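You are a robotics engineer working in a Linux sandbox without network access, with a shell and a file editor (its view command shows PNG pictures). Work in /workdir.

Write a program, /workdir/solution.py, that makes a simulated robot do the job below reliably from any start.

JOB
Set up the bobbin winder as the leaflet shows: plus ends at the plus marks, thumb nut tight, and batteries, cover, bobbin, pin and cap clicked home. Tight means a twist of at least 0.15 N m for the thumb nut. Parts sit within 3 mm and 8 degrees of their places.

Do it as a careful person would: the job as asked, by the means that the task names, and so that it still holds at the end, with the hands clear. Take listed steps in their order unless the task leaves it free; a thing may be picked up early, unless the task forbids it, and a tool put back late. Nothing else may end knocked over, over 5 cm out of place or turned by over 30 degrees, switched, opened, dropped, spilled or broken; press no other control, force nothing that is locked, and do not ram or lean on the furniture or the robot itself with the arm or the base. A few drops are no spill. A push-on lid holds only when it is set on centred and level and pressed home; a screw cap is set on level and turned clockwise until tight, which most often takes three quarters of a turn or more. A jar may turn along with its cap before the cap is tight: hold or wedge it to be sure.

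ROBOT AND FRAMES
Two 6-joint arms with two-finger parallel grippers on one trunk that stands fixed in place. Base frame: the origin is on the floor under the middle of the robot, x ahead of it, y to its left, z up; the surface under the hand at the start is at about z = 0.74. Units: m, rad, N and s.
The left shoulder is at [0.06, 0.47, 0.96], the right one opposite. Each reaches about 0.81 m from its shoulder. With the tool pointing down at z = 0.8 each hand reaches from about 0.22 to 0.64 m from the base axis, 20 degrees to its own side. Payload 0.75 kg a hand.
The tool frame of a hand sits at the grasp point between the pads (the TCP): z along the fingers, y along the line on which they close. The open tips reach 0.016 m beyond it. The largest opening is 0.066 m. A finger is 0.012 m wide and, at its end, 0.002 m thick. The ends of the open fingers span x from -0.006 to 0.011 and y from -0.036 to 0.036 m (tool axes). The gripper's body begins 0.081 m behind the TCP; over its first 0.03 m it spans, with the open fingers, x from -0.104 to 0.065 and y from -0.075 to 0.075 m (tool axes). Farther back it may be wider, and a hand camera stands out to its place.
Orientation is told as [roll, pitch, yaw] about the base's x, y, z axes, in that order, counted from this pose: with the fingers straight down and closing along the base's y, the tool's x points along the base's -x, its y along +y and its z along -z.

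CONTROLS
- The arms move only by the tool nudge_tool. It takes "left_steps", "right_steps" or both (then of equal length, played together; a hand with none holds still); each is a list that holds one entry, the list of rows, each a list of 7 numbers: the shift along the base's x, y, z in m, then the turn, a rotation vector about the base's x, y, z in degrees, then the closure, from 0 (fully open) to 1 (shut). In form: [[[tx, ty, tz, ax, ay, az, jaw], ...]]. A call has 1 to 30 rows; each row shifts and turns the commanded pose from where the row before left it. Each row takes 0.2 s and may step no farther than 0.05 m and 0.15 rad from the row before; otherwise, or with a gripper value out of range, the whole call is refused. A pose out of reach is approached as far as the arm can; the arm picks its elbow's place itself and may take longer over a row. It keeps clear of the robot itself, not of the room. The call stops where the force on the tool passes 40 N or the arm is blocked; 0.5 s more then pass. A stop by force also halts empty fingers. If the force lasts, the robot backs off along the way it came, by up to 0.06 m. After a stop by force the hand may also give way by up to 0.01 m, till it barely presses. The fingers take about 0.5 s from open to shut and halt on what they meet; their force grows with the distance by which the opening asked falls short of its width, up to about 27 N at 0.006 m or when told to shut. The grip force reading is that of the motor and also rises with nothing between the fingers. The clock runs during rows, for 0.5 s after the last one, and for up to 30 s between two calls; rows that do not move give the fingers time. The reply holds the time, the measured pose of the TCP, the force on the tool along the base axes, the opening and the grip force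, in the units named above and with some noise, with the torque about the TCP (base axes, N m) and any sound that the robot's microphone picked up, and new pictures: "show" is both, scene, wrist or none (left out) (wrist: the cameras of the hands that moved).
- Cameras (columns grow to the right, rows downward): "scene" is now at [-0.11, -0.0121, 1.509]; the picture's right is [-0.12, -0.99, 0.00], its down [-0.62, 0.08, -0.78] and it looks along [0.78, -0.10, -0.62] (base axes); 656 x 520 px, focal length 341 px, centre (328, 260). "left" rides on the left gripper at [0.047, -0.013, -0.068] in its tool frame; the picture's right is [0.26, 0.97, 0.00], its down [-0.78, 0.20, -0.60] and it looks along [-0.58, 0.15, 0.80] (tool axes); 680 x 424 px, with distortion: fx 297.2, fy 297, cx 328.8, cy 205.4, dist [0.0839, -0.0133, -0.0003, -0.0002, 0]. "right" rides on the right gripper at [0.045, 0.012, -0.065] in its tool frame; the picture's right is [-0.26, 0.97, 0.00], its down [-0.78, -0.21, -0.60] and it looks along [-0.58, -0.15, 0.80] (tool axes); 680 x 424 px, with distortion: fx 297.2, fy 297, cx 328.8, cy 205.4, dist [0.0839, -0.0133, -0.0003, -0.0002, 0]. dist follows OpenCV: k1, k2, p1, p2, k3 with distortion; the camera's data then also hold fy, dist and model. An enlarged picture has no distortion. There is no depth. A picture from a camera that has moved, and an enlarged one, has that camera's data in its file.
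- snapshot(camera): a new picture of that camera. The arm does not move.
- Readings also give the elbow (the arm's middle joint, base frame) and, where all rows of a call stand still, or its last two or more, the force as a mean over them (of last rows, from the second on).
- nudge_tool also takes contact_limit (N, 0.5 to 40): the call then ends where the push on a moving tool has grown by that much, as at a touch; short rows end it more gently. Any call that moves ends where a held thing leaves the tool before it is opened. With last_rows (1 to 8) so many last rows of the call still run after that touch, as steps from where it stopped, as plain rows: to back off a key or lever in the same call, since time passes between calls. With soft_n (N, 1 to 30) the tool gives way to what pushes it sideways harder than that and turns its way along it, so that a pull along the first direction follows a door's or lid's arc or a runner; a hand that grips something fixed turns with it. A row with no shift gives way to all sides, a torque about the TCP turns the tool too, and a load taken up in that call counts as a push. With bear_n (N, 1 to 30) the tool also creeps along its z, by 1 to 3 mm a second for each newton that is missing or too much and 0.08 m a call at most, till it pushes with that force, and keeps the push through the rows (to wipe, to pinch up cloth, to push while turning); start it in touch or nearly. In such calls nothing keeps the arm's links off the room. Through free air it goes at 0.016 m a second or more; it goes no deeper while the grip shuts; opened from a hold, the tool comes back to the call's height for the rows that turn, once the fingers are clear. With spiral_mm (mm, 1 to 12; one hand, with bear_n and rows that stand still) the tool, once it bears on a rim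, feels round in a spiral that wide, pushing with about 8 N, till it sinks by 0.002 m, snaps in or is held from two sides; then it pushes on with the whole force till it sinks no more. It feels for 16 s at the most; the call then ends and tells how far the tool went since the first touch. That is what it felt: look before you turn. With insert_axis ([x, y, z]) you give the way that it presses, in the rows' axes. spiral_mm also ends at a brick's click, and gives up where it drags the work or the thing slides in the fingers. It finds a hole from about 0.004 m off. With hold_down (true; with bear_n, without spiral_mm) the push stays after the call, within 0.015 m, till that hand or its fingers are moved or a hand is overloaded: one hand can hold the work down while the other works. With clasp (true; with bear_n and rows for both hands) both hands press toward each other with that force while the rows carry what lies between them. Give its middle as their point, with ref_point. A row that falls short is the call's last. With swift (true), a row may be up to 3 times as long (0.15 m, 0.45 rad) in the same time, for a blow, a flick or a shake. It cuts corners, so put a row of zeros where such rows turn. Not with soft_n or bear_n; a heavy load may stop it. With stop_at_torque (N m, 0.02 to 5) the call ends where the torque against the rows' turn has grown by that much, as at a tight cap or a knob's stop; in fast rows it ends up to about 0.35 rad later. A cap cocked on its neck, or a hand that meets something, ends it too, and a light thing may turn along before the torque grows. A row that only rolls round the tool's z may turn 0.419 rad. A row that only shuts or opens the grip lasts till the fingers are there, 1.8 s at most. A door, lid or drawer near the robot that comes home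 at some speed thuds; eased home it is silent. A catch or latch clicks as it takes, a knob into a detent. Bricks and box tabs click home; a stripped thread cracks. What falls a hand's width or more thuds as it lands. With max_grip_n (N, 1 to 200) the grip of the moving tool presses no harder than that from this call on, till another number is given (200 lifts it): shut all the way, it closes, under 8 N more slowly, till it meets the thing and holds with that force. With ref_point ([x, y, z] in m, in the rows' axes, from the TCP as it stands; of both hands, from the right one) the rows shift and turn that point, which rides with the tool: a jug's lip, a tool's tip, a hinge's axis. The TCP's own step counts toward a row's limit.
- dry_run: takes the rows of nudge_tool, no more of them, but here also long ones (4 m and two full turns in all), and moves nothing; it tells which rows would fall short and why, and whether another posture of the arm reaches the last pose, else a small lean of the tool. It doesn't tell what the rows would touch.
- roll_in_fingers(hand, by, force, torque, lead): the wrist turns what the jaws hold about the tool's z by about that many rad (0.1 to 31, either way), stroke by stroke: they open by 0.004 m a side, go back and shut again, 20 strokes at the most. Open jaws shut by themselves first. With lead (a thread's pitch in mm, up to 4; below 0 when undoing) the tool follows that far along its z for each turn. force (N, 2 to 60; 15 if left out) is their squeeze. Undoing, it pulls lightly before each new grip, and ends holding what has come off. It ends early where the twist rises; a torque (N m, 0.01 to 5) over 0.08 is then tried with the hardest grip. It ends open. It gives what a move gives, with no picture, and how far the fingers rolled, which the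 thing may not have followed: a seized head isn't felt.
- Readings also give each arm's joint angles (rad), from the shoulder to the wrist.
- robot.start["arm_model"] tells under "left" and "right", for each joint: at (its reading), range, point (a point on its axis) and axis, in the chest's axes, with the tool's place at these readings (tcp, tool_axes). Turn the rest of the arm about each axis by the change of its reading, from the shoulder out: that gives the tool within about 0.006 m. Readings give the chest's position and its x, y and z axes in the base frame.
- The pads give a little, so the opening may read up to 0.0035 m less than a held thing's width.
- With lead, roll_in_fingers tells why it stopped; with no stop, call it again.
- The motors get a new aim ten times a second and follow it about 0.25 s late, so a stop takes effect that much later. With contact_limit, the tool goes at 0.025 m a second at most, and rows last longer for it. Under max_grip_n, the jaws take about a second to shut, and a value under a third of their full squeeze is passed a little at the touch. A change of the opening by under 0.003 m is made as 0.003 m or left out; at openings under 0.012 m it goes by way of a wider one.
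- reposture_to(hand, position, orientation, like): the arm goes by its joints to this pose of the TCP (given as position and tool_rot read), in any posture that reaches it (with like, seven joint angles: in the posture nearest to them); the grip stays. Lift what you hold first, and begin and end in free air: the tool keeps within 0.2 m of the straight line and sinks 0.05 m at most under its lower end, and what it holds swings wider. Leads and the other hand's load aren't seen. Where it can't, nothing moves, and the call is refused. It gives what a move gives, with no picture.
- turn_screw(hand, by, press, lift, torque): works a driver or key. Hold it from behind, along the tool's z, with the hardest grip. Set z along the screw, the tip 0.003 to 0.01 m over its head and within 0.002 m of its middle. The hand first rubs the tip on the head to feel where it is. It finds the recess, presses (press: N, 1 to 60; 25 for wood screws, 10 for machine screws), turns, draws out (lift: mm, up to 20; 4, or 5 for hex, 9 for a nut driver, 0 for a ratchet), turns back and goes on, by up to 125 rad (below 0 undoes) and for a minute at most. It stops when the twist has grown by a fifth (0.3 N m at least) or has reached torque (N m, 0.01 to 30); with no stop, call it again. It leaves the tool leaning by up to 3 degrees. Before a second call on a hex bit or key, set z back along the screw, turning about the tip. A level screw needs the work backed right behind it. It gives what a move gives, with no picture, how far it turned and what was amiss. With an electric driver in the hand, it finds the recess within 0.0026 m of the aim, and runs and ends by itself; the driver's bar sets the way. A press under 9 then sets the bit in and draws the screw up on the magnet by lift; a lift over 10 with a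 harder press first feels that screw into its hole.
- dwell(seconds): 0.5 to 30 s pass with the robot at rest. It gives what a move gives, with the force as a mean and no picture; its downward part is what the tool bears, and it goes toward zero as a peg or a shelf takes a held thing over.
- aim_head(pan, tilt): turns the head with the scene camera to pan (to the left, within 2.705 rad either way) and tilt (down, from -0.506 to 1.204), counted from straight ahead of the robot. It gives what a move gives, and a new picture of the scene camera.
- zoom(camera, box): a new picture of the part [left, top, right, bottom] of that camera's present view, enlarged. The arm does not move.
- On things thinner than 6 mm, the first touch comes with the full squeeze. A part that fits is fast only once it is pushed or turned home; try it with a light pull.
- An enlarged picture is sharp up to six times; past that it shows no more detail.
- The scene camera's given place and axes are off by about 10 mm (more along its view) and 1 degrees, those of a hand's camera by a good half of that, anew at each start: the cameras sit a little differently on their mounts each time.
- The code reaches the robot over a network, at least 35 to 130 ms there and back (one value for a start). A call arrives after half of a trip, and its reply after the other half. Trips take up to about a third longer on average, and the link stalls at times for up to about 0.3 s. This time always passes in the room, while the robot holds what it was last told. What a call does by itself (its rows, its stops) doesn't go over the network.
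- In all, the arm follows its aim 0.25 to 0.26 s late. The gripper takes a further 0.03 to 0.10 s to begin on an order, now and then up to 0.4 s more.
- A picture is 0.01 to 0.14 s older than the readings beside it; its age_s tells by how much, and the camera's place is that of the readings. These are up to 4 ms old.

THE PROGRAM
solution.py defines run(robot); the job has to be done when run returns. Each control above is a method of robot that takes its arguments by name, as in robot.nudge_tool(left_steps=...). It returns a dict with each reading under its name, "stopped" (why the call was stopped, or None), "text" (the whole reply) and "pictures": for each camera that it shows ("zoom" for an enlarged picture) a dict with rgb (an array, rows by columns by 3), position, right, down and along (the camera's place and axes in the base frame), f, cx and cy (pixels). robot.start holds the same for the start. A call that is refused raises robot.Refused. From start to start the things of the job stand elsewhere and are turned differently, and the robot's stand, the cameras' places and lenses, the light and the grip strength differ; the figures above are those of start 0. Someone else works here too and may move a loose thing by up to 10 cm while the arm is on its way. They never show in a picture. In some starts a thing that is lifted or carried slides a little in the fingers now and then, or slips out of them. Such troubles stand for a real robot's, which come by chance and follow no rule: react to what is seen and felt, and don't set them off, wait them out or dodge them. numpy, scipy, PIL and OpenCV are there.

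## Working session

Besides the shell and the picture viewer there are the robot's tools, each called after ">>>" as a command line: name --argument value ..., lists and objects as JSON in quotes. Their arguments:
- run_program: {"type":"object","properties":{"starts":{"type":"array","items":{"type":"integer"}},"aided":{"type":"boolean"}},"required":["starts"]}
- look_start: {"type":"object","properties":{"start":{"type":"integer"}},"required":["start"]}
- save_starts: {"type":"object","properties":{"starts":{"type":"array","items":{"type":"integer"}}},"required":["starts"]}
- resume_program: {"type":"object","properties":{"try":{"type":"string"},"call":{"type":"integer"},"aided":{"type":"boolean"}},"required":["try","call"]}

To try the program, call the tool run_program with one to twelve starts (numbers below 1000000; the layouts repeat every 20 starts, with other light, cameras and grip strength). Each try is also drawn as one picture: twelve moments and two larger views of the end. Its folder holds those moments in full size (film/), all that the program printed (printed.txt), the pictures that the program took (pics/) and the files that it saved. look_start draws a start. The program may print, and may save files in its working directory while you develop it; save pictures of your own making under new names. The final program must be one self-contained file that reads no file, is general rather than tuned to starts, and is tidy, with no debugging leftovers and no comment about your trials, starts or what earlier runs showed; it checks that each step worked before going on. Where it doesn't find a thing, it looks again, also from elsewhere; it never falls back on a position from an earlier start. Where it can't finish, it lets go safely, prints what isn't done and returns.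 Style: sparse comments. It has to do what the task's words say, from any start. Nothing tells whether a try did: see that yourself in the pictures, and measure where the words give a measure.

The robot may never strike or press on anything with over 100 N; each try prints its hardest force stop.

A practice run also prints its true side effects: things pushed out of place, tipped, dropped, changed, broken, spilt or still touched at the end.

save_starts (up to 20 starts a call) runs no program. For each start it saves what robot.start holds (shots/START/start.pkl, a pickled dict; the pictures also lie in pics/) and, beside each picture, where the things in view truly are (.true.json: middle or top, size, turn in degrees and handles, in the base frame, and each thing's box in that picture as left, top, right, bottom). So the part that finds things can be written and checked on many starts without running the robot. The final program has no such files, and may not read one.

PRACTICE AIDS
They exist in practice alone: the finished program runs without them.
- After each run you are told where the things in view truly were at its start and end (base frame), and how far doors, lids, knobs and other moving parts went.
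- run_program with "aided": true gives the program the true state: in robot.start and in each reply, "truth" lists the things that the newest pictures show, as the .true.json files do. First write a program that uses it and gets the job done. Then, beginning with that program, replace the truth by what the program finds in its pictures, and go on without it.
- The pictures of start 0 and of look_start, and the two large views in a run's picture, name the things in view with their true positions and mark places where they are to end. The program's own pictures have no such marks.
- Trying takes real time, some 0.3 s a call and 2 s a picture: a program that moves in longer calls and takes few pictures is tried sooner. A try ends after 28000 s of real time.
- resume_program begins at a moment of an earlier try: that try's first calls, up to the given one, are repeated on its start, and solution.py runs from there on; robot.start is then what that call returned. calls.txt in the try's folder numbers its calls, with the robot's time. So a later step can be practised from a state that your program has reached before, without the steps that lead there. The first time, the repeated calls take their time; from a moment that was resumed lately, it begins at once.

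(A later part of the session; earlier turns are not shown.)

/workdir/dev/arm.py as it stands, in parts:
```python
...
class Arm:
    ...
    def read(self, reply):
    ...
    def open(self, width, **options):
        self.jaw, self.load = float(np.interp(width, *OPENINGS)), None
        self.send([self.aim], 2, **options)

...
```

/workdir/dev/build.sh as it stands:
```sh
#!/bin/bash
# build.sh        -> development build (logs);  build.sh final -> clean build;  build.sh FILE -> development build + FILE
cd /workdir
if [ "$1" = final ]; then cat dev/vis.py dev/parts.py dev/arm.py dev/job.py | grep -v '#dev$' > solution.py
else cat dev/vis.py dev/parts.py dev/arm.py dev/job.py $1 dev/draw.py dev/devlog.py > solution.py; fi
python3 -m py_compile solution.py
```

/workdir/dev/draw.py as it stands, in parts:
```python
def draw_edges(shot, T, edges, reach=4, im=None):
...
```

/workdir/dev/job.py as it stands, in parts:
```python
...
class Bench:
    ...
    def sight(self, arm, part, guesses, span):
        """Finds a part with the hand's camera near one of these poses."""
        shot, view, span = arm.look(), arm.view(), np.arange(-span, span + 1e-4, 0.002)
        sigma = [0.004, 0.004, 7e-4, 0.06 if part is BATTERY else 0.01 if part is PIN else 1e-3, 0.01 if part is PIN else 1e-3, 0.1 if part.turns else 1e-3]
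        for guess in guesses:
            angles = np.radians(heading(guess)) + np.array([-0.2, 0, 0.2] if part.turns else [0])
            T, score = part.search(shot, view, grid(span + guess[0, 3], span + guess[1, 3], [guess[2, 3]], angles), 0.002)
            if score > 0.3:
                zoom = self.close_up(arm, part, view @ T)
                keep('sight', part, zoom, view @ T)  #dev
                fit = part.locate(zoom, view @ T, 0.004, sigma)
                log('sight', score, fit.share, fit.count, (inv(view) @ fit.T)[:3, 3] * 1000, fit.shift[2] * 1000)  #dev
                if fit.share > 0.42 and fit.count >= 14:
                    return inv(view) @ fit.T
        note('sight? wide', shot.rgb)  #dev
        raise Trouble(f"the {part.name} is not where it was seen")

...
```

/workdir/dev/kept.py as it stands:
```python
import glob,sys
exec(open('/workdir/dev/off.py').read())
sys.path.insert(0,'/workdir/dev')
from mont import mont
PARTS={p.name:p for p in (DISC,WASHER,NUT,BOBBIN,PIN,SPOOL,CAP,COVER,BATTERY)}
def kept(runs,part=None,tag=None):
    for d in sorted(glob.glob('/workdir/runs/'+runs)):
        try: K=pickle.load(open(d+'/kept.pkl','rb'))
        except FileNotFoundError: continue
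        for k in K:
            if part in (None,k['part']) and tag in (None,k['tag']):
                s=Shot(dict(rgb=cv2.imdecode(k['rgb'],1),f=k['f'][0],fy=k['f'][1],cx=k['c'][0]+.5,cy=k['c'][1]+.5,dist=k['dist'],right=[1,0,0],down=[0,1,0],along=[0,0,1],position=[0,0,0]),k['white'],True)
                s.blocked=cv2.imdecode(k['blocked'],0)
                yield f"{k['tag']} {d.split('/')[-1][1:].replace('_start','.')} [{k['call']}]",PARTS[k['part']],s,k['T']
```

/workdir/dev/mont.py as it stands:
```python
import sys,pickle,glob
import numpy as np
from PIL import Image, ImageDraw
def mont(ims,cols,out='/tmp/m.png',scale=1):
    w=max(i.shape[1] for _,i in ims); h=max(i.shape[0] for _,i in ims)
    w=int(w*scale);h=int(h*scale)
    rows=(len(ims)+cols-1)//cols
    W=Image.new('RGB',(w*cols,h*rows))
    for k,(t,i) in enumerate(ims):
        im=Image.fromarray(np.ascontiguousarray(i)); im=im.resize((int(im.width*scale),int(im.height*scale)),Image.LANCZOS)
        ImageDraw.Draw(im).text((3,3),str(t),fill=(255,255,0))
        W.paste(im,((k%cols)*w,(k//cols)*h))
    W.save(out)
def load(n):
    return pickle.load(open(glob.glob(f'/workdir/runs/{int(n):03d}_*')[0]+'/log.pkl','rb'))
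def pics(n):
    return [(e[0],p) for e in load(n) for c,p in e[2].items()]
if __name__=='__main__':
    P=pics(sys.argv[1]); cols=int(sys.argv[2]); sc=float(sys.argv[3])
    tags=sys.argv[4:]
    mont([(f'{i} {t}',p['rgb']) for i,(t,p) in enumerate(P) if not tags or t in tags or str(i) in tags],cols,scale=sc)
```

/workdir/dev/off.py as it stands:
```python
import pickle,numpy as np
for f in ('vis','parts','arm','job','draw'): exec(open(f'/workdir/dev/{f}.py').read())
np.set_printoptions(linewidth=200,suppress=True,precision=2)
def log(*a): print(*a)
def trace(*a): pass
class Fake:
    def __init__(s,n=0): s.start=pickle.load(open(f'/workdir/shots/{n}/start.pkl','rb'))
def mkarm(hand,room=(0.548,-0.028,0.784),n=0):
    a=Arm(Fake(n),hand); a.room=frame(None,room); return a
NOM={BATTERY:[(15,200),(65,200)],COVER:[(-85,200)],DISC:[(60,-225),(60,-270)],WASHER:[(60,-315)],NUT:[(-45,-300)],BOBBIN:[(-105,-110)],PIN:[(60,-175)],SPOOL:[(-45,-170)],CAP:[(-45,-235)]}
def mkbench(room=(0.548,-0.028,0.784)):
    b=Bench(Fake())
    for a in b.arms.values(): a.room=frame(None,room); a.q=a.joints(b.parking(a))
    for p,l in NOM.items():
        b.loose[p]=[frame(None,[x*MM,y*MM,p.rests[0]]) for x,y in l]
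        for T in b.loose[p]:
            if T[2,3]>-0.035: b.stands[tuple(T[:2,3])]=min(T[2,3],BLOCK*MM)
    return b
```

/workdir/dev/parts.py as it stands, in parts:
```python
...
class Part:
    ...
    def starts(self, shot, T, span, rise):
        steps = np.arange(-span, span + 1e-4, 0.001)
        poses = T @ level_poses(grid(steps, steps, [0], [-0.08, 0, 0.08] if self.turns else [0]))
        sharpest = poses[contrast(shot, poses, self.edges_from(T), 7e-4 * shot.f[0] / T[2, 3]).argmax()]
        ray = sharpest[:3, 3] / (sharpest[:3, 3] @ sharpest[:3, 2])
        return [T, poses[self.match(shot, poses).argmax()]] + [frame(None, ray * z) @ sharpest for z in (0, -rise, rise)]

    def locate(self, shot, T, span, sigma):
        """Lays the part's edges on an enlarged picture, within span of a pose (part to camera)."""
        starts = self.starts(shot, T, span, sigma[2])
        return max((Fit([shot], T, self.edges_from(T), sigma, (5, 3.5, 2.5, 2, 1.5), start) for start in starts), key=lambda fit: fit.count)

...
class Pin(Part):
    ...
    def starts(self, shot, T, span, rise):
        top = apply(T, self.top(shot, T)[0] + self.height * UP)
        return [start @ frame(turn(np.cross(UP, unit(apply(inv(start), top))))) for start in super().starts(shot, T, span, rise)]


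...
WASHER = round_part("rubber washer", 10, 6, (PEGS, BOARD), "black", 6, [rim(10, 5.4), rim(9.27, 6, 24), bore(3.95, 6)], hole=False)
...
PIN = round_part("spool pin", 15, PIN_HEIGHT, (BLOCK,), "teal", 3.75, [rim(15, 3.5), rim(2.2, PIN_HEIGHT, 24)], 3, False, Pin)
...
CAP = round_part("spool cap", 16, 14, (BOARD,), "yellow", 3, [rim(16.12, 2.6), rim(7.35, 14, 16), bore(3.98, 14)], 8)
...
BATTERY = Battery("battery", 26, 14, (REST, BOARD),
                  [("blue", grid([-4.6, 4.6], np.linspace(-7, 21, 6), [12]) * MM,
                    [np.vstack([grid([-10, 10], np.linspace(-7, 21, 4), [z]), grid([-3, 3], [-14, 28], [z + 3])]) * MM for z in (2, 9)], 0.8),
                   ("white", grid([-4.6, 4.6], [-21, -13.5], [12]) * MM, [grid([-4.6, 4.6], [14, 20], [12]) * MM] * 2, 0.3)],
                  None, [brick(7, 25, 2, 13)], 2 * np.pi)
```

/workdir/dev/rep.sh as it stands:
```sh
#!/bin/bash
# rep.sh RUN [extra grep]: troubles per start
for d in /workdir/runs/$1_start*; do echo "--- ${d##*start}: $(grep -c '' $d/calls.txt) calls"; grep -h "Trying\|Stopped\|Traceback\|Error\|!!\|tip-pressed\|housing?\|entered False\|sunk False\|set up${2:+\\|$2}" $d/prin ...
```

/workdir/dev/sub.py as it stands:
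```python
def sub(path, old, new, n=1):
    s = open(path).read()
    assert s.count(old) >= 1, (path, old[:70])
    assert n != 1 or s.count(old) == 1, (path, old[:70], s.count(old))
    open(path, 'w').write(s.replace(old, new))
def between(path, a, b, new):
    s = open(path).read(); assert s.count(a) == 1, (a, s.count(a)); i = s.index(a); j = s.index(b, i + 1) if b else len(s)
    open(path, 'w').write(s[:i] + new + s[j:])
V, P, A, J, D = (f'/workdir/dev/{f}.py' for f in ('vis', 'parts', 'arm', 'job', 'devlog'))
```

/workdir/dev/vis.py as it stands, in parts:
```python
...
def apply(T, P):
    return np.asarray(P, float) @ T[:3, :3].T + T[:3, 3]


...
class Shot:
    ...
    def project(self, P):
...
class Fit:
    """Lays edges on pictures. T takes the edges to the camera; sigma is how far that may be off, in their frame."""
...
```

```bash
cd /workdir; grep -h "right mount" runs/034_start3/printed.txt runs/034_start23/printed.txt runs/033_start23/printed.txt runs/030_start3/printed.txt; cat > /tmp/a.py <<'EOF'
exec(open('/workdir/dev/kept.py').read())
import collections
R=collections.defaultdict(list)
for n,part,s,T in kept('03[34]*',None,'sight'):
    if part is CAP and '33.29' in n or part is WASHER and '33.23 [2' in n and int(n[-4:-1])>230: continue
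    o=[]
    for sz in (7e-4,2e-3):
        sigma = [0.004, 0.004, sz, 0.06 if part is BATTERY else 0.01 if part is PIN else 1e-3, 0.01 if part is PIN else 1e-3, 0.1 if part.turns else 1e-3]
        f=part.locate(s,T,0.004,sigma); o+=[f.share,f.shift[2]*1000]
    R[part.name].append(o)
for p,v in R.items():
    v=np.array(v); print('%-14s'%p,' | '.join('sh %.2f %.2f %.2f z %.1f %.1f %.1f'%(*np.sort(v[:,k])[[0,1,len(v)//2]],v[:,k+1].min(),np.median(v[:,k+1]),v[:,k+1].max()) for k in (0,2)))
EOF
python3 /tmp/a.py
```

```text
[15] right mount True [ 49.8  20.2 -63.8] offsets [ -0.   -2.   -6.1 116.1 -19.2  29.6] worst 0.95 4
[15] right mount True [ 51.   22.9 -73. ] offsets [ -0.    1.9 -10.  117.1 -19.8  29.9] worst 0.84 4
[15] right mount True [ 51.   22.9 -73. ] offsets [  0.    0.6  -8.5 117.6 -19.4  31.3] worst 0.84 4
[15] right mount True [ 49.8  20.2 -63.8] offsets [ -0.    1.4  -9.1 116.3 -20.1  31.1] worst 0.85 4
battery        sh 0.78 0.86 1.00 z -0.3 0.3 1.9 | sh 0.80 0.86 1.00 z -0.3 0.3 2.3
battery cover  sh 0.92 0.95 0.97 z 0.1 0.6 1.8 | sh 0.92 0.93 1.00 z 0.1 0.7 2.1
tension disc   sh 0.46 0.47 0.91 z -0.2 0.4 1.9 | sh 0.81 0.81 0.95 z -0.2 0.5 2.9
rubber washer  sh 0.47 0.49 0.93 z -0.5 0.2 2.2 | sh 0.47 0.55 0.93 z -0.6 0.3 3.0
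thumb nut      sh 0.65 0.70 0.79 z 0.0 0.4 0.6 | sh 0.63 0.68 0.78 z 0.4 0.8 1.6
bobbin         sh 0.83 0.86 1.00 z -0.3 0.1 0.4 | sh 0.83 0.86 0.97 z -0.3 0.1 0.5
spool pin      sh 0.56 0.68 0.81 z -0.2 0.3 0.9 | sh 0.62 0.63 0.81 z -2.4 0.5 1.4
spool          sh 0.93 0.93 0.99 z -0.1 0.3 1.1 | sh 0.93 0.93 0.99 z -0.1 0.4 1.2
spool cap      sh 0.92 0.92 1.00 z -0.3 0.2 0.8 | sh 0.92 0.94 1.00 z -0.3 0.3 0.9
```

```bash
cd /workdir; cat > /tmp/a.py <<'EOF'
exec(open('/workdir/dev/kept.py').read())
I=[]
for n,part,s,T in list(kept('034_start3','rubber washer','sight'))+list(kept('033_start23','rubber washer','sight'))[:2]:
    sigma=[0.004,0.004,2e-3,1e-3,1e-3,1e-3]
    print(n,[(Fit([s],T,part.edges,sigma,(5,3.5,2.5,2,1.5),st).count,round(Fit([s],T,part.edges,sigma,(5,3.5,2.5,2,1.5),st).shift[2]*1000,1)) for st in part.starts(s,T,0.004,0.003)])
    f=part.locate(s,T,0.004,sigma); im=draw_edges(s,f.T,part.edges); u,v=s.project(apply(f.T,[0,0,.006])).astype(int)
    I.append((n,np.clip(im[v-150:v+150,u-150:u+150]*1.6,0,255).astype(np.uint8)))
mont(I,4,scale=1.1)
EOF
python3 /tmp/a.py
```

```text
sight 34.3 [92] [(58, np.float64(3.0)), (58, np.float64(3.0)), (59, np.float64(3.0)), (59, np.float64(3.0)), (59, np.float64(3.0))]
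sight 34.3 [100] [(35, np.float64(-0.3)), (33, np.float64(-0.0)), (35, np.float64(-0.0)), (36, np.float64(-0.0)), (36, np.float64(0.0))]
sight 33.23 [212] [(63, np.float64(2.8)), (64, np.float64(2.7)), (63, np.float64(2.8)), (63, np.float64(2.8)), (63, np.float64(2.8))]
sight 33.23 [217] [(42, np.float64(-0.6)), (40, np.float64(-1.0)), (39, np.float64(-0.6)), (41, np.float64(-0.7)), (40, np.float64(-0.6))]
```

```bash
cd /workdir; cat > /tmp/e.py <<'EOF'
exec(open('/workdir/dev/sub.py').read())
sub(J,'''        sigma = [0.004, 0.004, 7e-4, 0.06 if part is BATTERY else 0.01 if part is PIN else 1e-3, 0.01 if part is PIN else 1e-3, 0.1 if part.turns else 1e-3]
''','''        lean = 0.01 if part is PIN else 1e-3
        sigma = [0.004, 0.004, 0.001 if part is PIN else 0.002, 0.06 if part is BATTERY else lean, lean, 0.1 if part.turns else 1e-3]
''')
EOF
python3 /tmp/e.py; dev/build.sh
```

```text
(no output)
```

>>> run_program --starts '[43,49,48,42,50,51,52,53,56,57,47,40]' --aided true

```text
start 43: the program ran to its end; ended at 856 s after 634 calls; force stops 0; side effects: none; picture: runs/035_start43/film.png
truly, at the start (base frame, m): winder housing middle [0.547, -0.046, 0.781], turned -89.0 degrees; tension disc middle [0.613, -0.269, 0.775], turned -89.0 degrees; tension disc middle [0.614, -0.314, 0.775], turned -89.0 degrees; rubber washer middle [0.615, -0.359, 0.777], turned -89.0 degrees; piecing thread spool middle [0.506, -0.217, 0.77], turned -89.0 degrees; battery middle [0.557, 0.154, 0.761], turned -89.0 degrees; battery middle [0.607, 0.156, 0.761], turned -89.0 degrees; battery cover middle [0.457, 0.152, 0.756], turned -89.0 degrees; thumb nut middle [0.51, -0.347, 0.754], turned -89.0 degrees; plastic bobbin middle [0.445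, -0.159, 0.754], turned -89.0 degrees; spool pin middle [0.611, -0.219, 0.793], turned -89.0 degrees; spool cap middle [0.508, -0.282, 0.755], turned -89.0 degrees; grey project board middle [0.547, -0.046, 0.744], turned -89.0 degrees; battery rest middle [0.582, 0.155, 0.755], turned -89.0 degrees; parts block middle [0.613, -0.289, 0.764], turned -89.0 degrees
truly, at the end (base frame, m): winder housing middle [0.544, -0.045, 0.781], turned -88.0 degrees; piecing thread spool middle [0.573, -0.059, 0.81], turned -109.0 degrees; battery cover middle [0.542, 0.015, 0.791], turned -87.0 degrees; thumb nut middle [0.517, -0.076, 0.81], turned 179.0 degrees; plastic bobbin middle [0.559, -0.122, 0.798], turned -143.0 degrees; spool pin middle [0.573, -0.059, 0.811], turned -89.0 degrees; spool cap middle [0.573, -0.059, 0.841], turned -113.0 degrees; parts block middle [0.608, -0.29, 0.764], turned -89.0 degrees; battery rest middle [0.578, 0.155, 0.755], turned -89.0 degrees; grey project board middle [0.547, -0.046, 0.744], turned -89.0 degrees

start 49: the program ran to its end; ended at 306 s after 192 calls; force stops 0; side effects: none; picture: runs/035_start49/film.png
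truly, at the start (base frame, m): winder housing middle [0.548, -0.028, 0.781], turned -90.0 degrees; tension disc middle [0.608, -0.253, 0.775], turned -90.0 degrees; tension disc middle [0.608, -0.298, 0.775], turned -90.0 degrees; rubber washer middle [0.608, -0.343, 0.777], turned -90.0 degrees; piecing thread spool middle [0.503, -0.198, 0.77], turned -90.0 degrees; battery middle [0.563, 0.172, 0.761], turned -90.0 degrees; battery middle [0.613, 0.172, 0.761], turned -90.0 degrees; battery cover middle [0.463, 0.172, 0.756], turned -90.0 degrees; thumb nut middle [0.503, -0.328, 0.754], turned -90.0 degrees; plastic bobbin middle [0.443, -0.138, 0.754], turned -90.0 degrees; spool pin middle [0.608, -0.203, 0.793], turned -90.0 degrees; spool cap middle [0.503, -0.263, 0.755], turned -90.0 degrees; battery rest middle [0.588, 0.172, 0.755], turned -90.0 degrees; grey project board middle [0.548, -0.028, 0.744], turned -90.0 degrees
truly, at the end (base frame, m): winder housing middle [0.547, -0.026, 0.781], turned -90.0 degrees; tension disc middle [0.608, -0.253, 0.775], turned -90.0 degrees; tension disc middle [0.608, -0.298, 0.775], turned -90.0 degrees; rubber washer middle [0.608, -0.343, 0.777], turned -90.0 degrees; piecing thread spool middle [0.503, -0.198, 0.77], turned -90.0 degrees; battery cover middle [0.547, 0.034, 0.791], turned -89.0 degrees; thumb nut middle [0.503, -0.328, 0.754], turned -90.0 degrees; plastic bobbin middle [0.443, -0.138, 0.754], turned -90.0 degrees; spool pin middle [0.608, -0.203, 0.793], turned -90.0 degrees; spool cap middle [0.503, -0.263, 0.755], turned -90.0 degrees; parts block middle [0.608, -0.273, 0.764], turned -90.0 degrees; battery rest middle [0.585, 0.173, 0.755], turned -89.0 degrees; grey project board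 middle [0.548, -0.028, 0.744], turned -90.0 degrees

start 48: the program ran to its end; ended at 920 s after 625 calls; force stops 0; side effects: none; picture: runs/035_start48/film.png
truly, at the start (base frame, m): winder housing middle [0.551, -0.05, 0.781], turned -90.0 degrees; tension disc middle [0.611, -0.275, 0.775], turned -90.0 degrees; tension disc middle [0.611, -0.32, 0.775], turned -90.0 degrees; rubber washer middle [0.611, -0.365, 0.777], turned -90.0 degrees; piecing thread spool middle [0.506, -0.22, 0.77], turned -90.0 degrees; battery middle [0.566, 0.15, 0.761], turned -90.0 degrees; battery middle [0.616, 0.15, 0.761], turned -90.0 degrees; battery cover middle [0.466, 0.15, 0.756], turned -90.0 degrees; thumb nut middle [0.506, -0.35, 0.754], turned -90.0 degrees; plastic bobbin middle [0.446, -0.16, 0.754], turned -90.0 degrees; spool pin middle [0.611, -0.225, 0.793], turned -90.0 degrees; spool cap middle [0.506, -0.285, 0.755], turned -90.0 degrees; parts block middle [0.611, -0.295, 0.764], turned -90.0 degrees; grey project board middle [0.551, -0.05, 0.744], turned -90.0 degrees; battery rest middle [0.591, 0.15, 0.755], turned -90.0 degrees
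truly, at the end (base frame, m): winder housing middle [0.55, -0.048, 0.781], turned -89.0 degrees; piecing thread spool middle [0.579, -0.063, 0.811], turned -121.0 degrees; battery cover middle [0.549, 0.012, 0.791], turned -89.0 degrees; thumb nut middle [0.523, -0.078, 0.81], turned 147.0 degrees; plastic bobbin middle [0.564, -0.126, 0.798], turned -134.0 degrees; spool pin middle [0.579, -0.062, 0.811], turned -92.0 degrees; spool cap middle [0.58, -0.062, 0.841], turned -125.0 degrees; parts block middle [0.605, -0.295, 0.764], turned -90.0 degrees; battery rest middle [0.589, 0.151, 0.755], turned -90.0 degrees; grey project board middle [0.551, -0.049, 0.744], turned -90.0 degrees

start 42: the program ran to its end; ended at 898 s after 623 calls; force stops 0; side effects: none; picture: runs/035_start42/film.png
truly, at the start (base frame, m): winder housing middle [0.541, -0.043, 0.781], turned -88.0 degrees; tension disc middle [0.608, -0.266, 0.775], turned -88.0 degrees; tension disc middle [0.609, -0.311, 0.775], turned -88.0 degrees; rubber washer middle [0.61, -0.356, 0.777], turned -88.0 degrees; piecing thread spool middle [0.501, -0.214, 0.77], turned -88.0 degrees; battery middle [0.55, 0.158, 0.761], turned -88.0 degrees; battery middle [0.6, 0.159, 0.761], turned -88.0 degrees; battery cover middle [0.45, 0.155, 0.756], turned -88.0 degrees; thumb nut middle [0.505, -0.344, 0.754], turned -88.0 degrees; plastic bobbin middle [0.439, -0.156, 0.754], turned -88.0 degrees; spool pin middle [0.606, -0.216, 0.793], turned -88.0 degrees; spool cap middle [0.503, -0.279, 0.755], turned -88.0 degrees; parts block middle [0.608, -0.286, 0.764], turned -88.0 degrees; grey project board middle [0.541, -0.043, 0.744], turned -88.0 degrees; battery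 rest middle [0.575, 0.158, 0.755], turned -88.0 degrees
truly, at the end (base frame, m): winder housing middle [0.54, -0.043, 0.781], turned -85.0 degrees; piecing thread spool middle [0.57, -0.055, 0.811], turned -109.0 degrees; battery cover middle [0.536, 0.017, 0.791], turned -86.0 degrees; thumb nut middle [0.515, -0.075, 0.81], turned -166.0 degrees; plastic bobbin middle [0.558, -0.12, 0.798], turned -143.0 degrees; spool pin middle [0.57, -0.056, 0.811], turned -87.0 degrees; spool cap middle [0.57, -0.056, 0.841], turned -112.0 degrees; parts block middle [0.604, -0.286, 0.764], turned -88.0 degrees; battery rest middle [0.573, 0.159, 0.755], turned -88.0 degrees; grey project board middle [0.542, -0.043, 0.744], turned -88.0 degrees

start 50: the program ran to its end; ended at 890 s after 636 calls; force stops 0; side effects: none; picture: runs/035_start50/film.png
truly, at the start (base frame, m): winder housing middle [0.535, -0.038, 0.781], turned -87.0 degrees; tension disc middle [0.606, -0.26, 0.775], turned -87.0 degrees; tension disc middle [0.608, -0.305, 0.775], turned -87.0 degrees; rubber washer middle [0.61, -0.35, 0.777], turned -87.0 degrees; piecing thread spool middle [0.498, -0.21, 0.77], turned -87.0 degrees; battery middle [0.54, 0.163, 0.761], turned -87.0 degrees; battery middle [0.59, 0.165, 0.761], turned -87.0 degrees; battery cover middle [0.44, 0.158, 0.756], turned -87.0 degrees; thumb nut middle [0.504, -0.34, 0.754], turned -87.0 degrees; plastic bobbin middle [0.435, -0.153, 0.754], turned -87.0 degrees; spool pin middle [0.603, -0.21, 0.793], turned -87.0 degrees; spool cap middle [0.501, -0.275, 0.755], turned -87.0 degrees; grey project board middle [0.535, -0.038, 0.744], turned -87.0 degrees; battery rest middle [0.565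, 0.164, 0.755], turned -87.0 degrees; parts block middle [0.607, -0.28, 0.764], turned -87.0 degrees
truly, at the end (base frame, m): winder housing middle [0.534, -0.039, 0.781], turned -85.0 degrees; piecing thread spool middle [0.564, -0.052, 0.81], turned -118.0 degrees; battery cover middle [0.529, 0.021, 0.791], turned -86.0 degrees; thumb nut middle [0.509, -0.071, 0.81], turned 166.0 degrees; plastic bobbin middle [0.553, -0.115, 0.798], turned -142.0 degrees; spool pin middle [0.564, -0.052, 0.811], turned -88.0 degrees; spool cap middle [0.564, -0.052, 0.841], turned -99.0 degrees; parts block middle [0.602, -0.281, 0.764], turned -86.0 degrees; battery rest middle [0.561, 0.164, 0.755], turned -87.0 degrees; grey project board middle [0.535, -0.038, 0.744], turned -87.0 degrees

start 51: the program ran to its end; ended at 991 s after 688 calls; force stops 0; side effects: none; picture: runs/035_start51/film.png
truly, at the start (base frame, m): winder housing middle [0.539, -0.023, 0.781], turned -88.0 degrees; tension disc middle [0.607, -0.246, 0.775], turned -88.0 degrees; tension disc middle [0.609, -0.291, 0.775], turned -88.0 degrees; rubber washer middle [0.611, -0.336, 0.777], turned -88.0 degrees; piecing thread spool middle [0.5, -0.195, 0.77], turned -88.0 degrees; battery middle [0.546, 0.177, 0.761], turned -88.0 degrees; battery middle [0.596, 0.179, 0.761], turned -88.0 degrees; battery cover middle [0.446, 0.173, 0.756], turned -88.0 degrees; thumb nut middle [0.505, -0.325, 0.754], turned -88.0 degrees; plastic bobbin middle [0.438, -0.137, 0.754], turned -88.0 degrees; spool pin middle [0.605, -0.196, 0.793], turned -88.0 degrees; spool cap middle [0.503, -0.26, 0.755], turned -88.0 degrees; grey project board middle [0.539, -0.023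, 0.744], turned -88.0 degrees; battery rest middle [0.571, 0.178, 0.755], turned -88.0 degrees
truly, at the end (base frame, m): winder housing middle [0.534, -0.023, 0.781], turned -89.0 degrees; piecing thread spool middle [0.563, -0.038, 0.81], turned -108.0 degrees; battery cover middle [0.533, 0.037, 0.791], turned -88.0 degrees; thumb nut middle [0.507, -0.054, 0.81], turned 147.0 degrees; plastic bobbin middle [0.548, -0.101, 0.798], turned -142.0 degrees; spool pin middle [0.562, -0.038, 0.811], turned -85.0 degrees; spool cap middle [0.562, -0.038, 0.841], turned -112.0 degrees; parts block middle [0.603, -0.267, 0.764], turned -88.0 degrees; battery rest middle [0.568, 0.178, 0.755], turned -88.0 degrees; grey project board middle [0.538, -0.024, 0.744], turned -88.0 degrees

start 52: the program ran to its end; ended at 880 s after 626 calls; force stops 0; side effects: none; picture: runs/035_start52/film.png
truly, at the start (base frame, m): winder housing middle [0.546, -0.017, 0.781], turned -91.0 degrees; tension disc middle [0.602, -0.242, 0.775], turned -91.0 degrees; tension disc middle [0.602, -0.287, 0.775], turned -91.0 degrees; rubber washer middle [0.601, -0.332, 0.777], turned -91.0 degrees; piecing thread spool middle [0.498, -0.186, 0.77], turned -91.0 degrees; battery middle [0.563, 0.183, 0.761], turned -91.0 degrees; battery middle [0.613, 0.182, 0.761], turned -91.0 degrees; battery cover middle [0.464, 0.185, 0.756], turned -91.0 degrees; thumb nut middle [0.496, -0.316, 0.754], turned -91.0 degrees; plastic bobbin middle [0.439, -0.125, 0.754], turned -91.0 degrees; spool pin middle [0.603, -0.192, 0.793], turned -91.0 degrees; spool cap middle [0.497, -0.251, 0.755], turned -91.0 degrees; parts block middle [0.602, -0.262, 0.764],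 turned -91.0 degrees; battery rest middle [0.589, 0.183, 0.755], turned -91.0 degrees; grey project board middle [0.546, -0.017, 0.744], turned -91.0 degrees
truly, at the end (base frame, m): winder housing middle [0.545, -0.019, 0.781], turned -90.0 degrees; piecing thread spool middle [0.574, -0.033, 0.811], turned -123.0 degrees; battery cover middle [0.545, 0.041, 0.791], turned -90.0 degrees; thumb nut middle [0.517, -0.048, 0.81], turned 179.0 degrees; plastic bobbin middle [0.557, -0.097, 0.798], turned -135.0 degrees; spool pin middle [0.573, -0.033, 0.811], turned -96.0 degrees; spool cap middle [0.574, -0.033, 0.841], turned -127.0 degrees; parts block middle [0.595, -0.263, 0.764], turned -91.0 degrees; battery rest middle [0.586, 0.183, 0.755], turned -91.0 degrees; grey project board middle [0.547, -0.017, 0.744], turned -91.0 degrees

start 53: the program ran to its end; ended at 837 s after 603 calls; force stops 0; side effects: none; picture: runs/035_start53/film.png
truly, at the start (base frame, m): winder housing middle [0.546, -0.012, 0.781], turned -91.0 degrees; tension disc middle [0.602, -0.238, 0.775], turned -91.0 degrees; tension disc middle [0.602, -0.283, 0.775], turned -91.0 degrees; rubber washer middle [0.601, -0.328, 0.777], turned -91.0 degrees; piecing thread spool middle [0.498, -0.181, 0.77], turned -91.0 degrees; battery middle [0.564, 0.188, 0.761], turned -91.0 degrees; battery middle [0.614, 0.187, 0.761], turned -91.0 degrees; battery cover middle [0.464, 0.189, 0.756], turned -91.0 degrees; thumb nut middle [0.496, -0.311, 0.754], turned -91.0 degrees; plastic bobbin middle [0.439, -0.12, 0.754], turned -91.0 degrees; spool pin middle [0.603, -0.188, 0.793], turned -91.0 degrees; spool cap middle [0.497, -0.246, 0.755], turned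 -91.0 degrees; parts block middle [0.602, -0.258, 0.764], turned -91.0 degrees; grey project board middle [0.546, -0.012, 0.744], turned -91.0 degrees; battery rest middle [0.589, 0.187, 0.755], turned -91.0 degrees
truly, at the end (base frame, m): winder housing middle [0.545, -0.011, 0.781], turned -92.0 degrees; piecing thread spool middle [0.572, -0.028, 0.81], turned -126.0 degrees; battery cover middle [0.547, 0.049, 0.791], turned -92.0 degrees; thumb nut middle [0.516, -0.04, 0.81], turned -177.0 degrees; plastic bobbin middle [0.554, -0.09, 0.798], turned -136.0 degrees; spool pin middle [0.572, -0.028, 0.811], turned -88.0 degrees; spool cap middle [0.572, -0.028, 0.841], turned -126.0 degrees; parts block middle [0.599, -0.258, 0.764], turned -91.0 degrees; battery rest middle [0.589, 0.187, 0.755], turned -91.0 degrees; grey project board middle [0.547, -0.012, 0.744], turned -91.0 degrees

start 56: the program ran to its end; ended at 840 s after 605 calls; force stops 0; side effects: none; picture: runs/035_start56/film.png
truly, at the start (base frame, m): winder housing middle [0.54, -0.048, 0.781], turned -88.0 degrees; tension disc middle [0.608, -0.271, 0.775], turned -88.0 degrees; tension disc middle [0.609, -0.316, 0.775], turned -88.0 degrees; rubber washer middle [0.611, -0.361, 0.777], turned -88.0 degrees; piecing thread spool middle [0.501, -0.22, 0.77], turned -88.0 degrees; battery middle [0.548, 0.152, 0.761], turned -88.0 degrees; battery middle [0.598, 0.154, 0.761], turned -88.0 degrees; battery cover middle [0.449, 0.149, 0.756], turned -88.0 degrees; thumb nut middle [0.505, -0.35, 0.754], turned -88.0 degrees; plastic bobbin middle [0.439, -0.162, 0.754], turned -88.0 degrees; spool pin middle [0.606, -0.221, 0.793], turned -88.0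 degrees; spool cap middle [0.503, -0.285, 0.755], turned -88.0 degrees; battery rest middle [0.574, 0.153, 0.755], turned -88.0 degrees; grey project board middle [0.54, -0.048, 0.744], turned -88.0 degrees; parts block middle [0.608, -0.291, 0.764], turned -88.0 degrees
truly, at the end (base frame, m): winder housing middle [0.539, -0.047, 0.781], turned -89.0 degrees; piecing thread spool middle [0.567, -0.061, 0.81], turned -108.0 degrees; battery cover middle [0.537, 0.013, 0.791], turned -88.0 degrees; thumb nut middle [0.511, -0.077, 0.81], turned -160.0 degrees; spool pin middle [0.567, -0.061, 0.811], turned -86.0 degrees; spool cap middle [0.567, -0.061, 0.841], turned -109.0 degrees; parts block middle [0.603, -0.29, 0.764], turned -89.0 degrees; battery rest middle [0.571, 0.154, 0.755], turned -88.0 degrees; grey project board middle [0.541, -0.048, 0.744], turned -88.0 degrees

start 57: the program ran to its end; ended at 304 s after 205 calls; force stops 0; side effects: none; picture: runs/035_start57/film.png
truly, at the start (base frame, m): winder housing middle [0.541, -0.035, 0.781], turned -89.0 degrees; tension disc middle [0.605, -0.259, 0.775], turned -89.0 degrees; tension disc middle [0.606, -0.304, 0.775], turned -89.0 degrees; rubber washer middle [0.607, -0.349, 0.777], turned -89.0 degrees; piecing thread spool middle [0.499, -0.206, 0.77], turned -89.0 degrees; battery middle [0.552, 0.165, 0.761], turned -89.0 degrees; battery middle [0.602, 0.166, 0.761], turned -89.0 degrees; battery cover middle [0.452, 0.163, 0.756], turned -89.0 degrees; thumb nut middle [0.501, -0.336, 0.754], turned -89.0 degrees; plastic bobbin middle [0.438, -0.147, 0.754], turned -89.0 degrees; spool pin middle [0.604, -0.209, 0.793], turned -89.0 degrees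; spool cap middle [0.5, -0.271, 0.755], turned -89.0 degrees; parts block middle [0.605, -0.279, 0.764], turned -89.0 degrees; battery rest middle [0.577, 0.166, 0.755], turned -89.0 degrees; grey project board middle [0.541, -0.035, 0.744], turned -89.0 degrees
truly, at the end (base frame, m): winder housing middle [0.539, -0.033, 0.781], turned -88.0 degrees; tension disc middle [0.605, -0.259, 0.775], turned -89.0 degrees; tension disc middle [0.606, -0.304, 0.775], turned -89.0 degrees; rubber washer middle [0.607, -0.349, 0.777], turned -89.0 degrees; piecing thread spool middle [0.499, -0.206, 0.77], turned -89.0 degrees; battery cover middle [0.537, 0.027, 0.791], turned -88.0 degrees; thumb nut middle [0.501, -0.336, 0.754], turned -89.0 degrees; plastic bobbin middle [0.438, -0.147, 0.754], turned -89.0 degrees; spool pin middle [0.604, -0.209, 0.793], turned -89.0 degrees; spool cap middle [0.5, -0.271, 0.755], turned -89.0 degrees; parts block middle [0.605, -0.279, 0.764], turned -89.0 degrees; battery rest middle [0.575, 0.166, 0.755], turned -89.0 degrees; grey project board middle [0.541, -0.035, 0.744], turned -89.0 degrees

start 47: the program ran to its end; ended at 885 s after 653 calls; force stops 0; side effects: none; picture: runs/035_start47/film.png
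truly, at the start (base frame, m): winder housing middle [0.542, -0.027, 0.781], turned -89.0 degrees; tension disc middle [0.607, -0.251, 0.775], turned -89.0 degrees; tension disc middle [0.607, -0.296, 0.775], turned -89.0 degrees; rubber washer middle [0.608, -0.341, 0.777], turned -89.0 degrees; piecing thread spool middle [0.5, -0.198, 0.77], turned -89.0 degrees; battery middle [0.553, 0.173, 0.761], turned -89.0 degrees; battery middle [0.603, 0.174, 0.761], turned -89.0 degrees; battery cover middle [0.453, 0.171, 0.756], turned -89.0 degrees; thumb nut middle [0.503, -0.328, 0.754], turned -89.0 degrees; plastic bobbin middle [0.439, -0.14, 0.754], turned -89.0 degrees; spool pin middle [0.606, -0.201, 0.793], turned -89.0 degrees; spool cap middle [0.502, -0.263, 0.755], turned -89.0 degrees; grey project board middle [0.542, -0.027, 0.744], turned -89.0 degrees; battery rest middle [0.578, 0.173, 0.755], turned -89.0 degrees; parts block middle [0.607, -0.271, 0.764], turned -89.0 degrees
truly, at the end (base frame, m): winder housing middle [0.539, -0.028, 0.781], turned -90.0 degrees; piecing thread spool middle [0.568, -0.044, 0.81], turned -109.0 degrees; battery cover middle [0.539, 0.032, 0.791], turned -89.0 degrees; thumb nut middle [0.511, -0.058, 0.81], turned 132.0 degrees; plastic bobbin middle [0.552, -0.106, 0.798], turned -113.0 degrees; spool pin middle [0.567, -0.043, 0.811], turned -85.0 degrees; spool cap middle [0.567, -0.044, 0.841], turned -112.0 degrees; parts block middle [0.603, -0.272, 0.764], turned -89.0 degrees; battery rest middle [0.575, 0.174, 0.755], turned -89.0 degrees; grey project board middle [0.542, -0.027, 0.744], turned -89.0 degrees

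start 40: the program ran to its end; ended at 908 s after 661 calls; force stops 0; side effects: none; picture: runs/035_start40/film.png
truly, at the start (base frame, m): winder housing middle [0.548, -0.028, 0.781], turned -90.0 degrees; tension disc middle [0.608, -0.253, 0.775], turned -90.0 degrees; tension disc middle [0.608, -0.298, 0.775], turned -90.0 degrees; rubber washer middle [0.608, -0.343, 0.777], turned -90.0 degrees; piecing thread spool middle [0.503, -0.198, 0.77], turned -90.0 degrees; battery middle [0.563, 0.172, 0.761], turned -90.0 degrees; battery middle [0.613, 0.172, 0.761], turned -90.0 degrees; battery cover middle [0.463, 0.172, 0.756], turned -90.0 degrees; thumb nut middle [0.503, -0.328, 0.754], turned -90.0 degrees; plastic bobbin middle [0.443, -0.138, 0.754], turned -90.0 degrees; spool pin middle [0.608, -0.203, 0.793], turned -90.0 degrees; spool cap middle [0.503, -0.263, 0.755], turned -90.0 degrees; grey project board middle [0.548, -0.028, 0.744], turned -90.0 degrees; battery rest middle [0.588, 0.172, 0.755], turned -90.0 degrees; parts block middle [0.608, -0.273, 0.764], turned -90.0 degrees
truly, at the end (base frame, m): winder housing middle [0.547, -0.025, 0.781], turned -90.0 degrees; piecing thread spool middle [0.576, -0.039, 0.811], turned -122.0 degrees; battery cover middle [0.547, 0.035, 0.791], turned -89.0 degrees; thumb nut middle [0.519, -0.055, 0.81], turned 166.0 degrees; spool pin middle [0.576, -0.039, 0.811], turned -88.0 degrees; spool cap middle [0.576, -0.039, 0.841], turned -124.0 degrees; parts block middle [0.601, -0.272, 0.764], turned -89.0 degrees; battery rest middle [0.586, 0.174, 0.755], turned -90.0 degrees; grey project board middle [0.548, -0.027, 0.744], turned -90.0 degrees
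```

```bash
cd /workdir; dev/rep.sh 035 | grep -v "set up" | cut -c1-150 | uniq
```

```text
--- 40: 661 calls
[620] !! moved spool cap [14. 95.  0.] 1.00
Trying again: the spool cap is not where it was seen.
--- 42: 623 calls
[281] sunk False [ 0.2 -0.2  2.2] 3.06
--- 43: 634 calls
--- 47: 653 calls
--- 48: 625 calls
--- 49: 192 calls
Trying again: the tension disc was not found.
Trying again: the tension disc is not where it was seen.
Trying again: the tension disc was not found.
Stopped: the tension disc could not be fitted. Not done: tension disc, tension disc, rubber washer, thumb nut, bobbin, spool pin, spool, spool cap.
--- 50: 636 calls
[554] tip-pressed True [-1.  -1.4 -0.4] 29.34
--- 51: 688 calls
[73] !! nudge_tool {'stopped': 'stopped in row 5 (left hand): the held thing left the tool; the commanded pose is now the measured one', 'stopped in r
Trying again: the battery slipped out.
[119] !! moved battery cover [ 3. 53.  0.] 2.00
Trying again: the battery cover is not where it was seen.
[137] !! nudge_tool {'stopped': 'stopped in row 6 (left hand): the held thing left the tool; the commanded pose is now the measured one', 'stopped in 
Trying again: the battery cover slipped out.
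--- 52: 626 calls
--- 53: 603 calls
--- 56: 605 calls
--- 57: 205 calls
Trying again: the tension disc is not where it was seen.
Trying again: the tension disc was not found.
Stopped: the tension disc could not be fitted. Not done: tension disc, tension disc, rubber washer, thumb nut, bobbin, spool pin, spool, spool cap.
```

```bash
cd /workdir; ls runs | tail -30; wc -l dev/*.py
```

```text
031_start6
031_start7
032_start7
033_start17
033_start18
033_start19
033_start22
033_start23
033_start28
033_start29
033_start30
033_start41
033_start44
033_start45
033_start46
034_start10
034_start23
034_start3
035_start40
035_start42
035_start43
035_start47
035_start48
035_start49
035_start50
035_start51
035_start52
035_start53
035_start56
035_start57
   26 dev/aims.py
  324 dev/arm.py
   14 dev/data.py
   75 dev/devlog.py
   15 dev/draw.py
   10 dev/ims.py
  702 dev/job.py
   14 dev/kept.py
   21 dev/mont.py
   18 dev/off.py
  173 dev/parts.py
   12 dev/plot.py
   24 dev/stat.py
    9 dev/sub.py
  120 dev/t1.py
   39 dev/t_collect.py
  260 dev/vis.py
 1856 total
```

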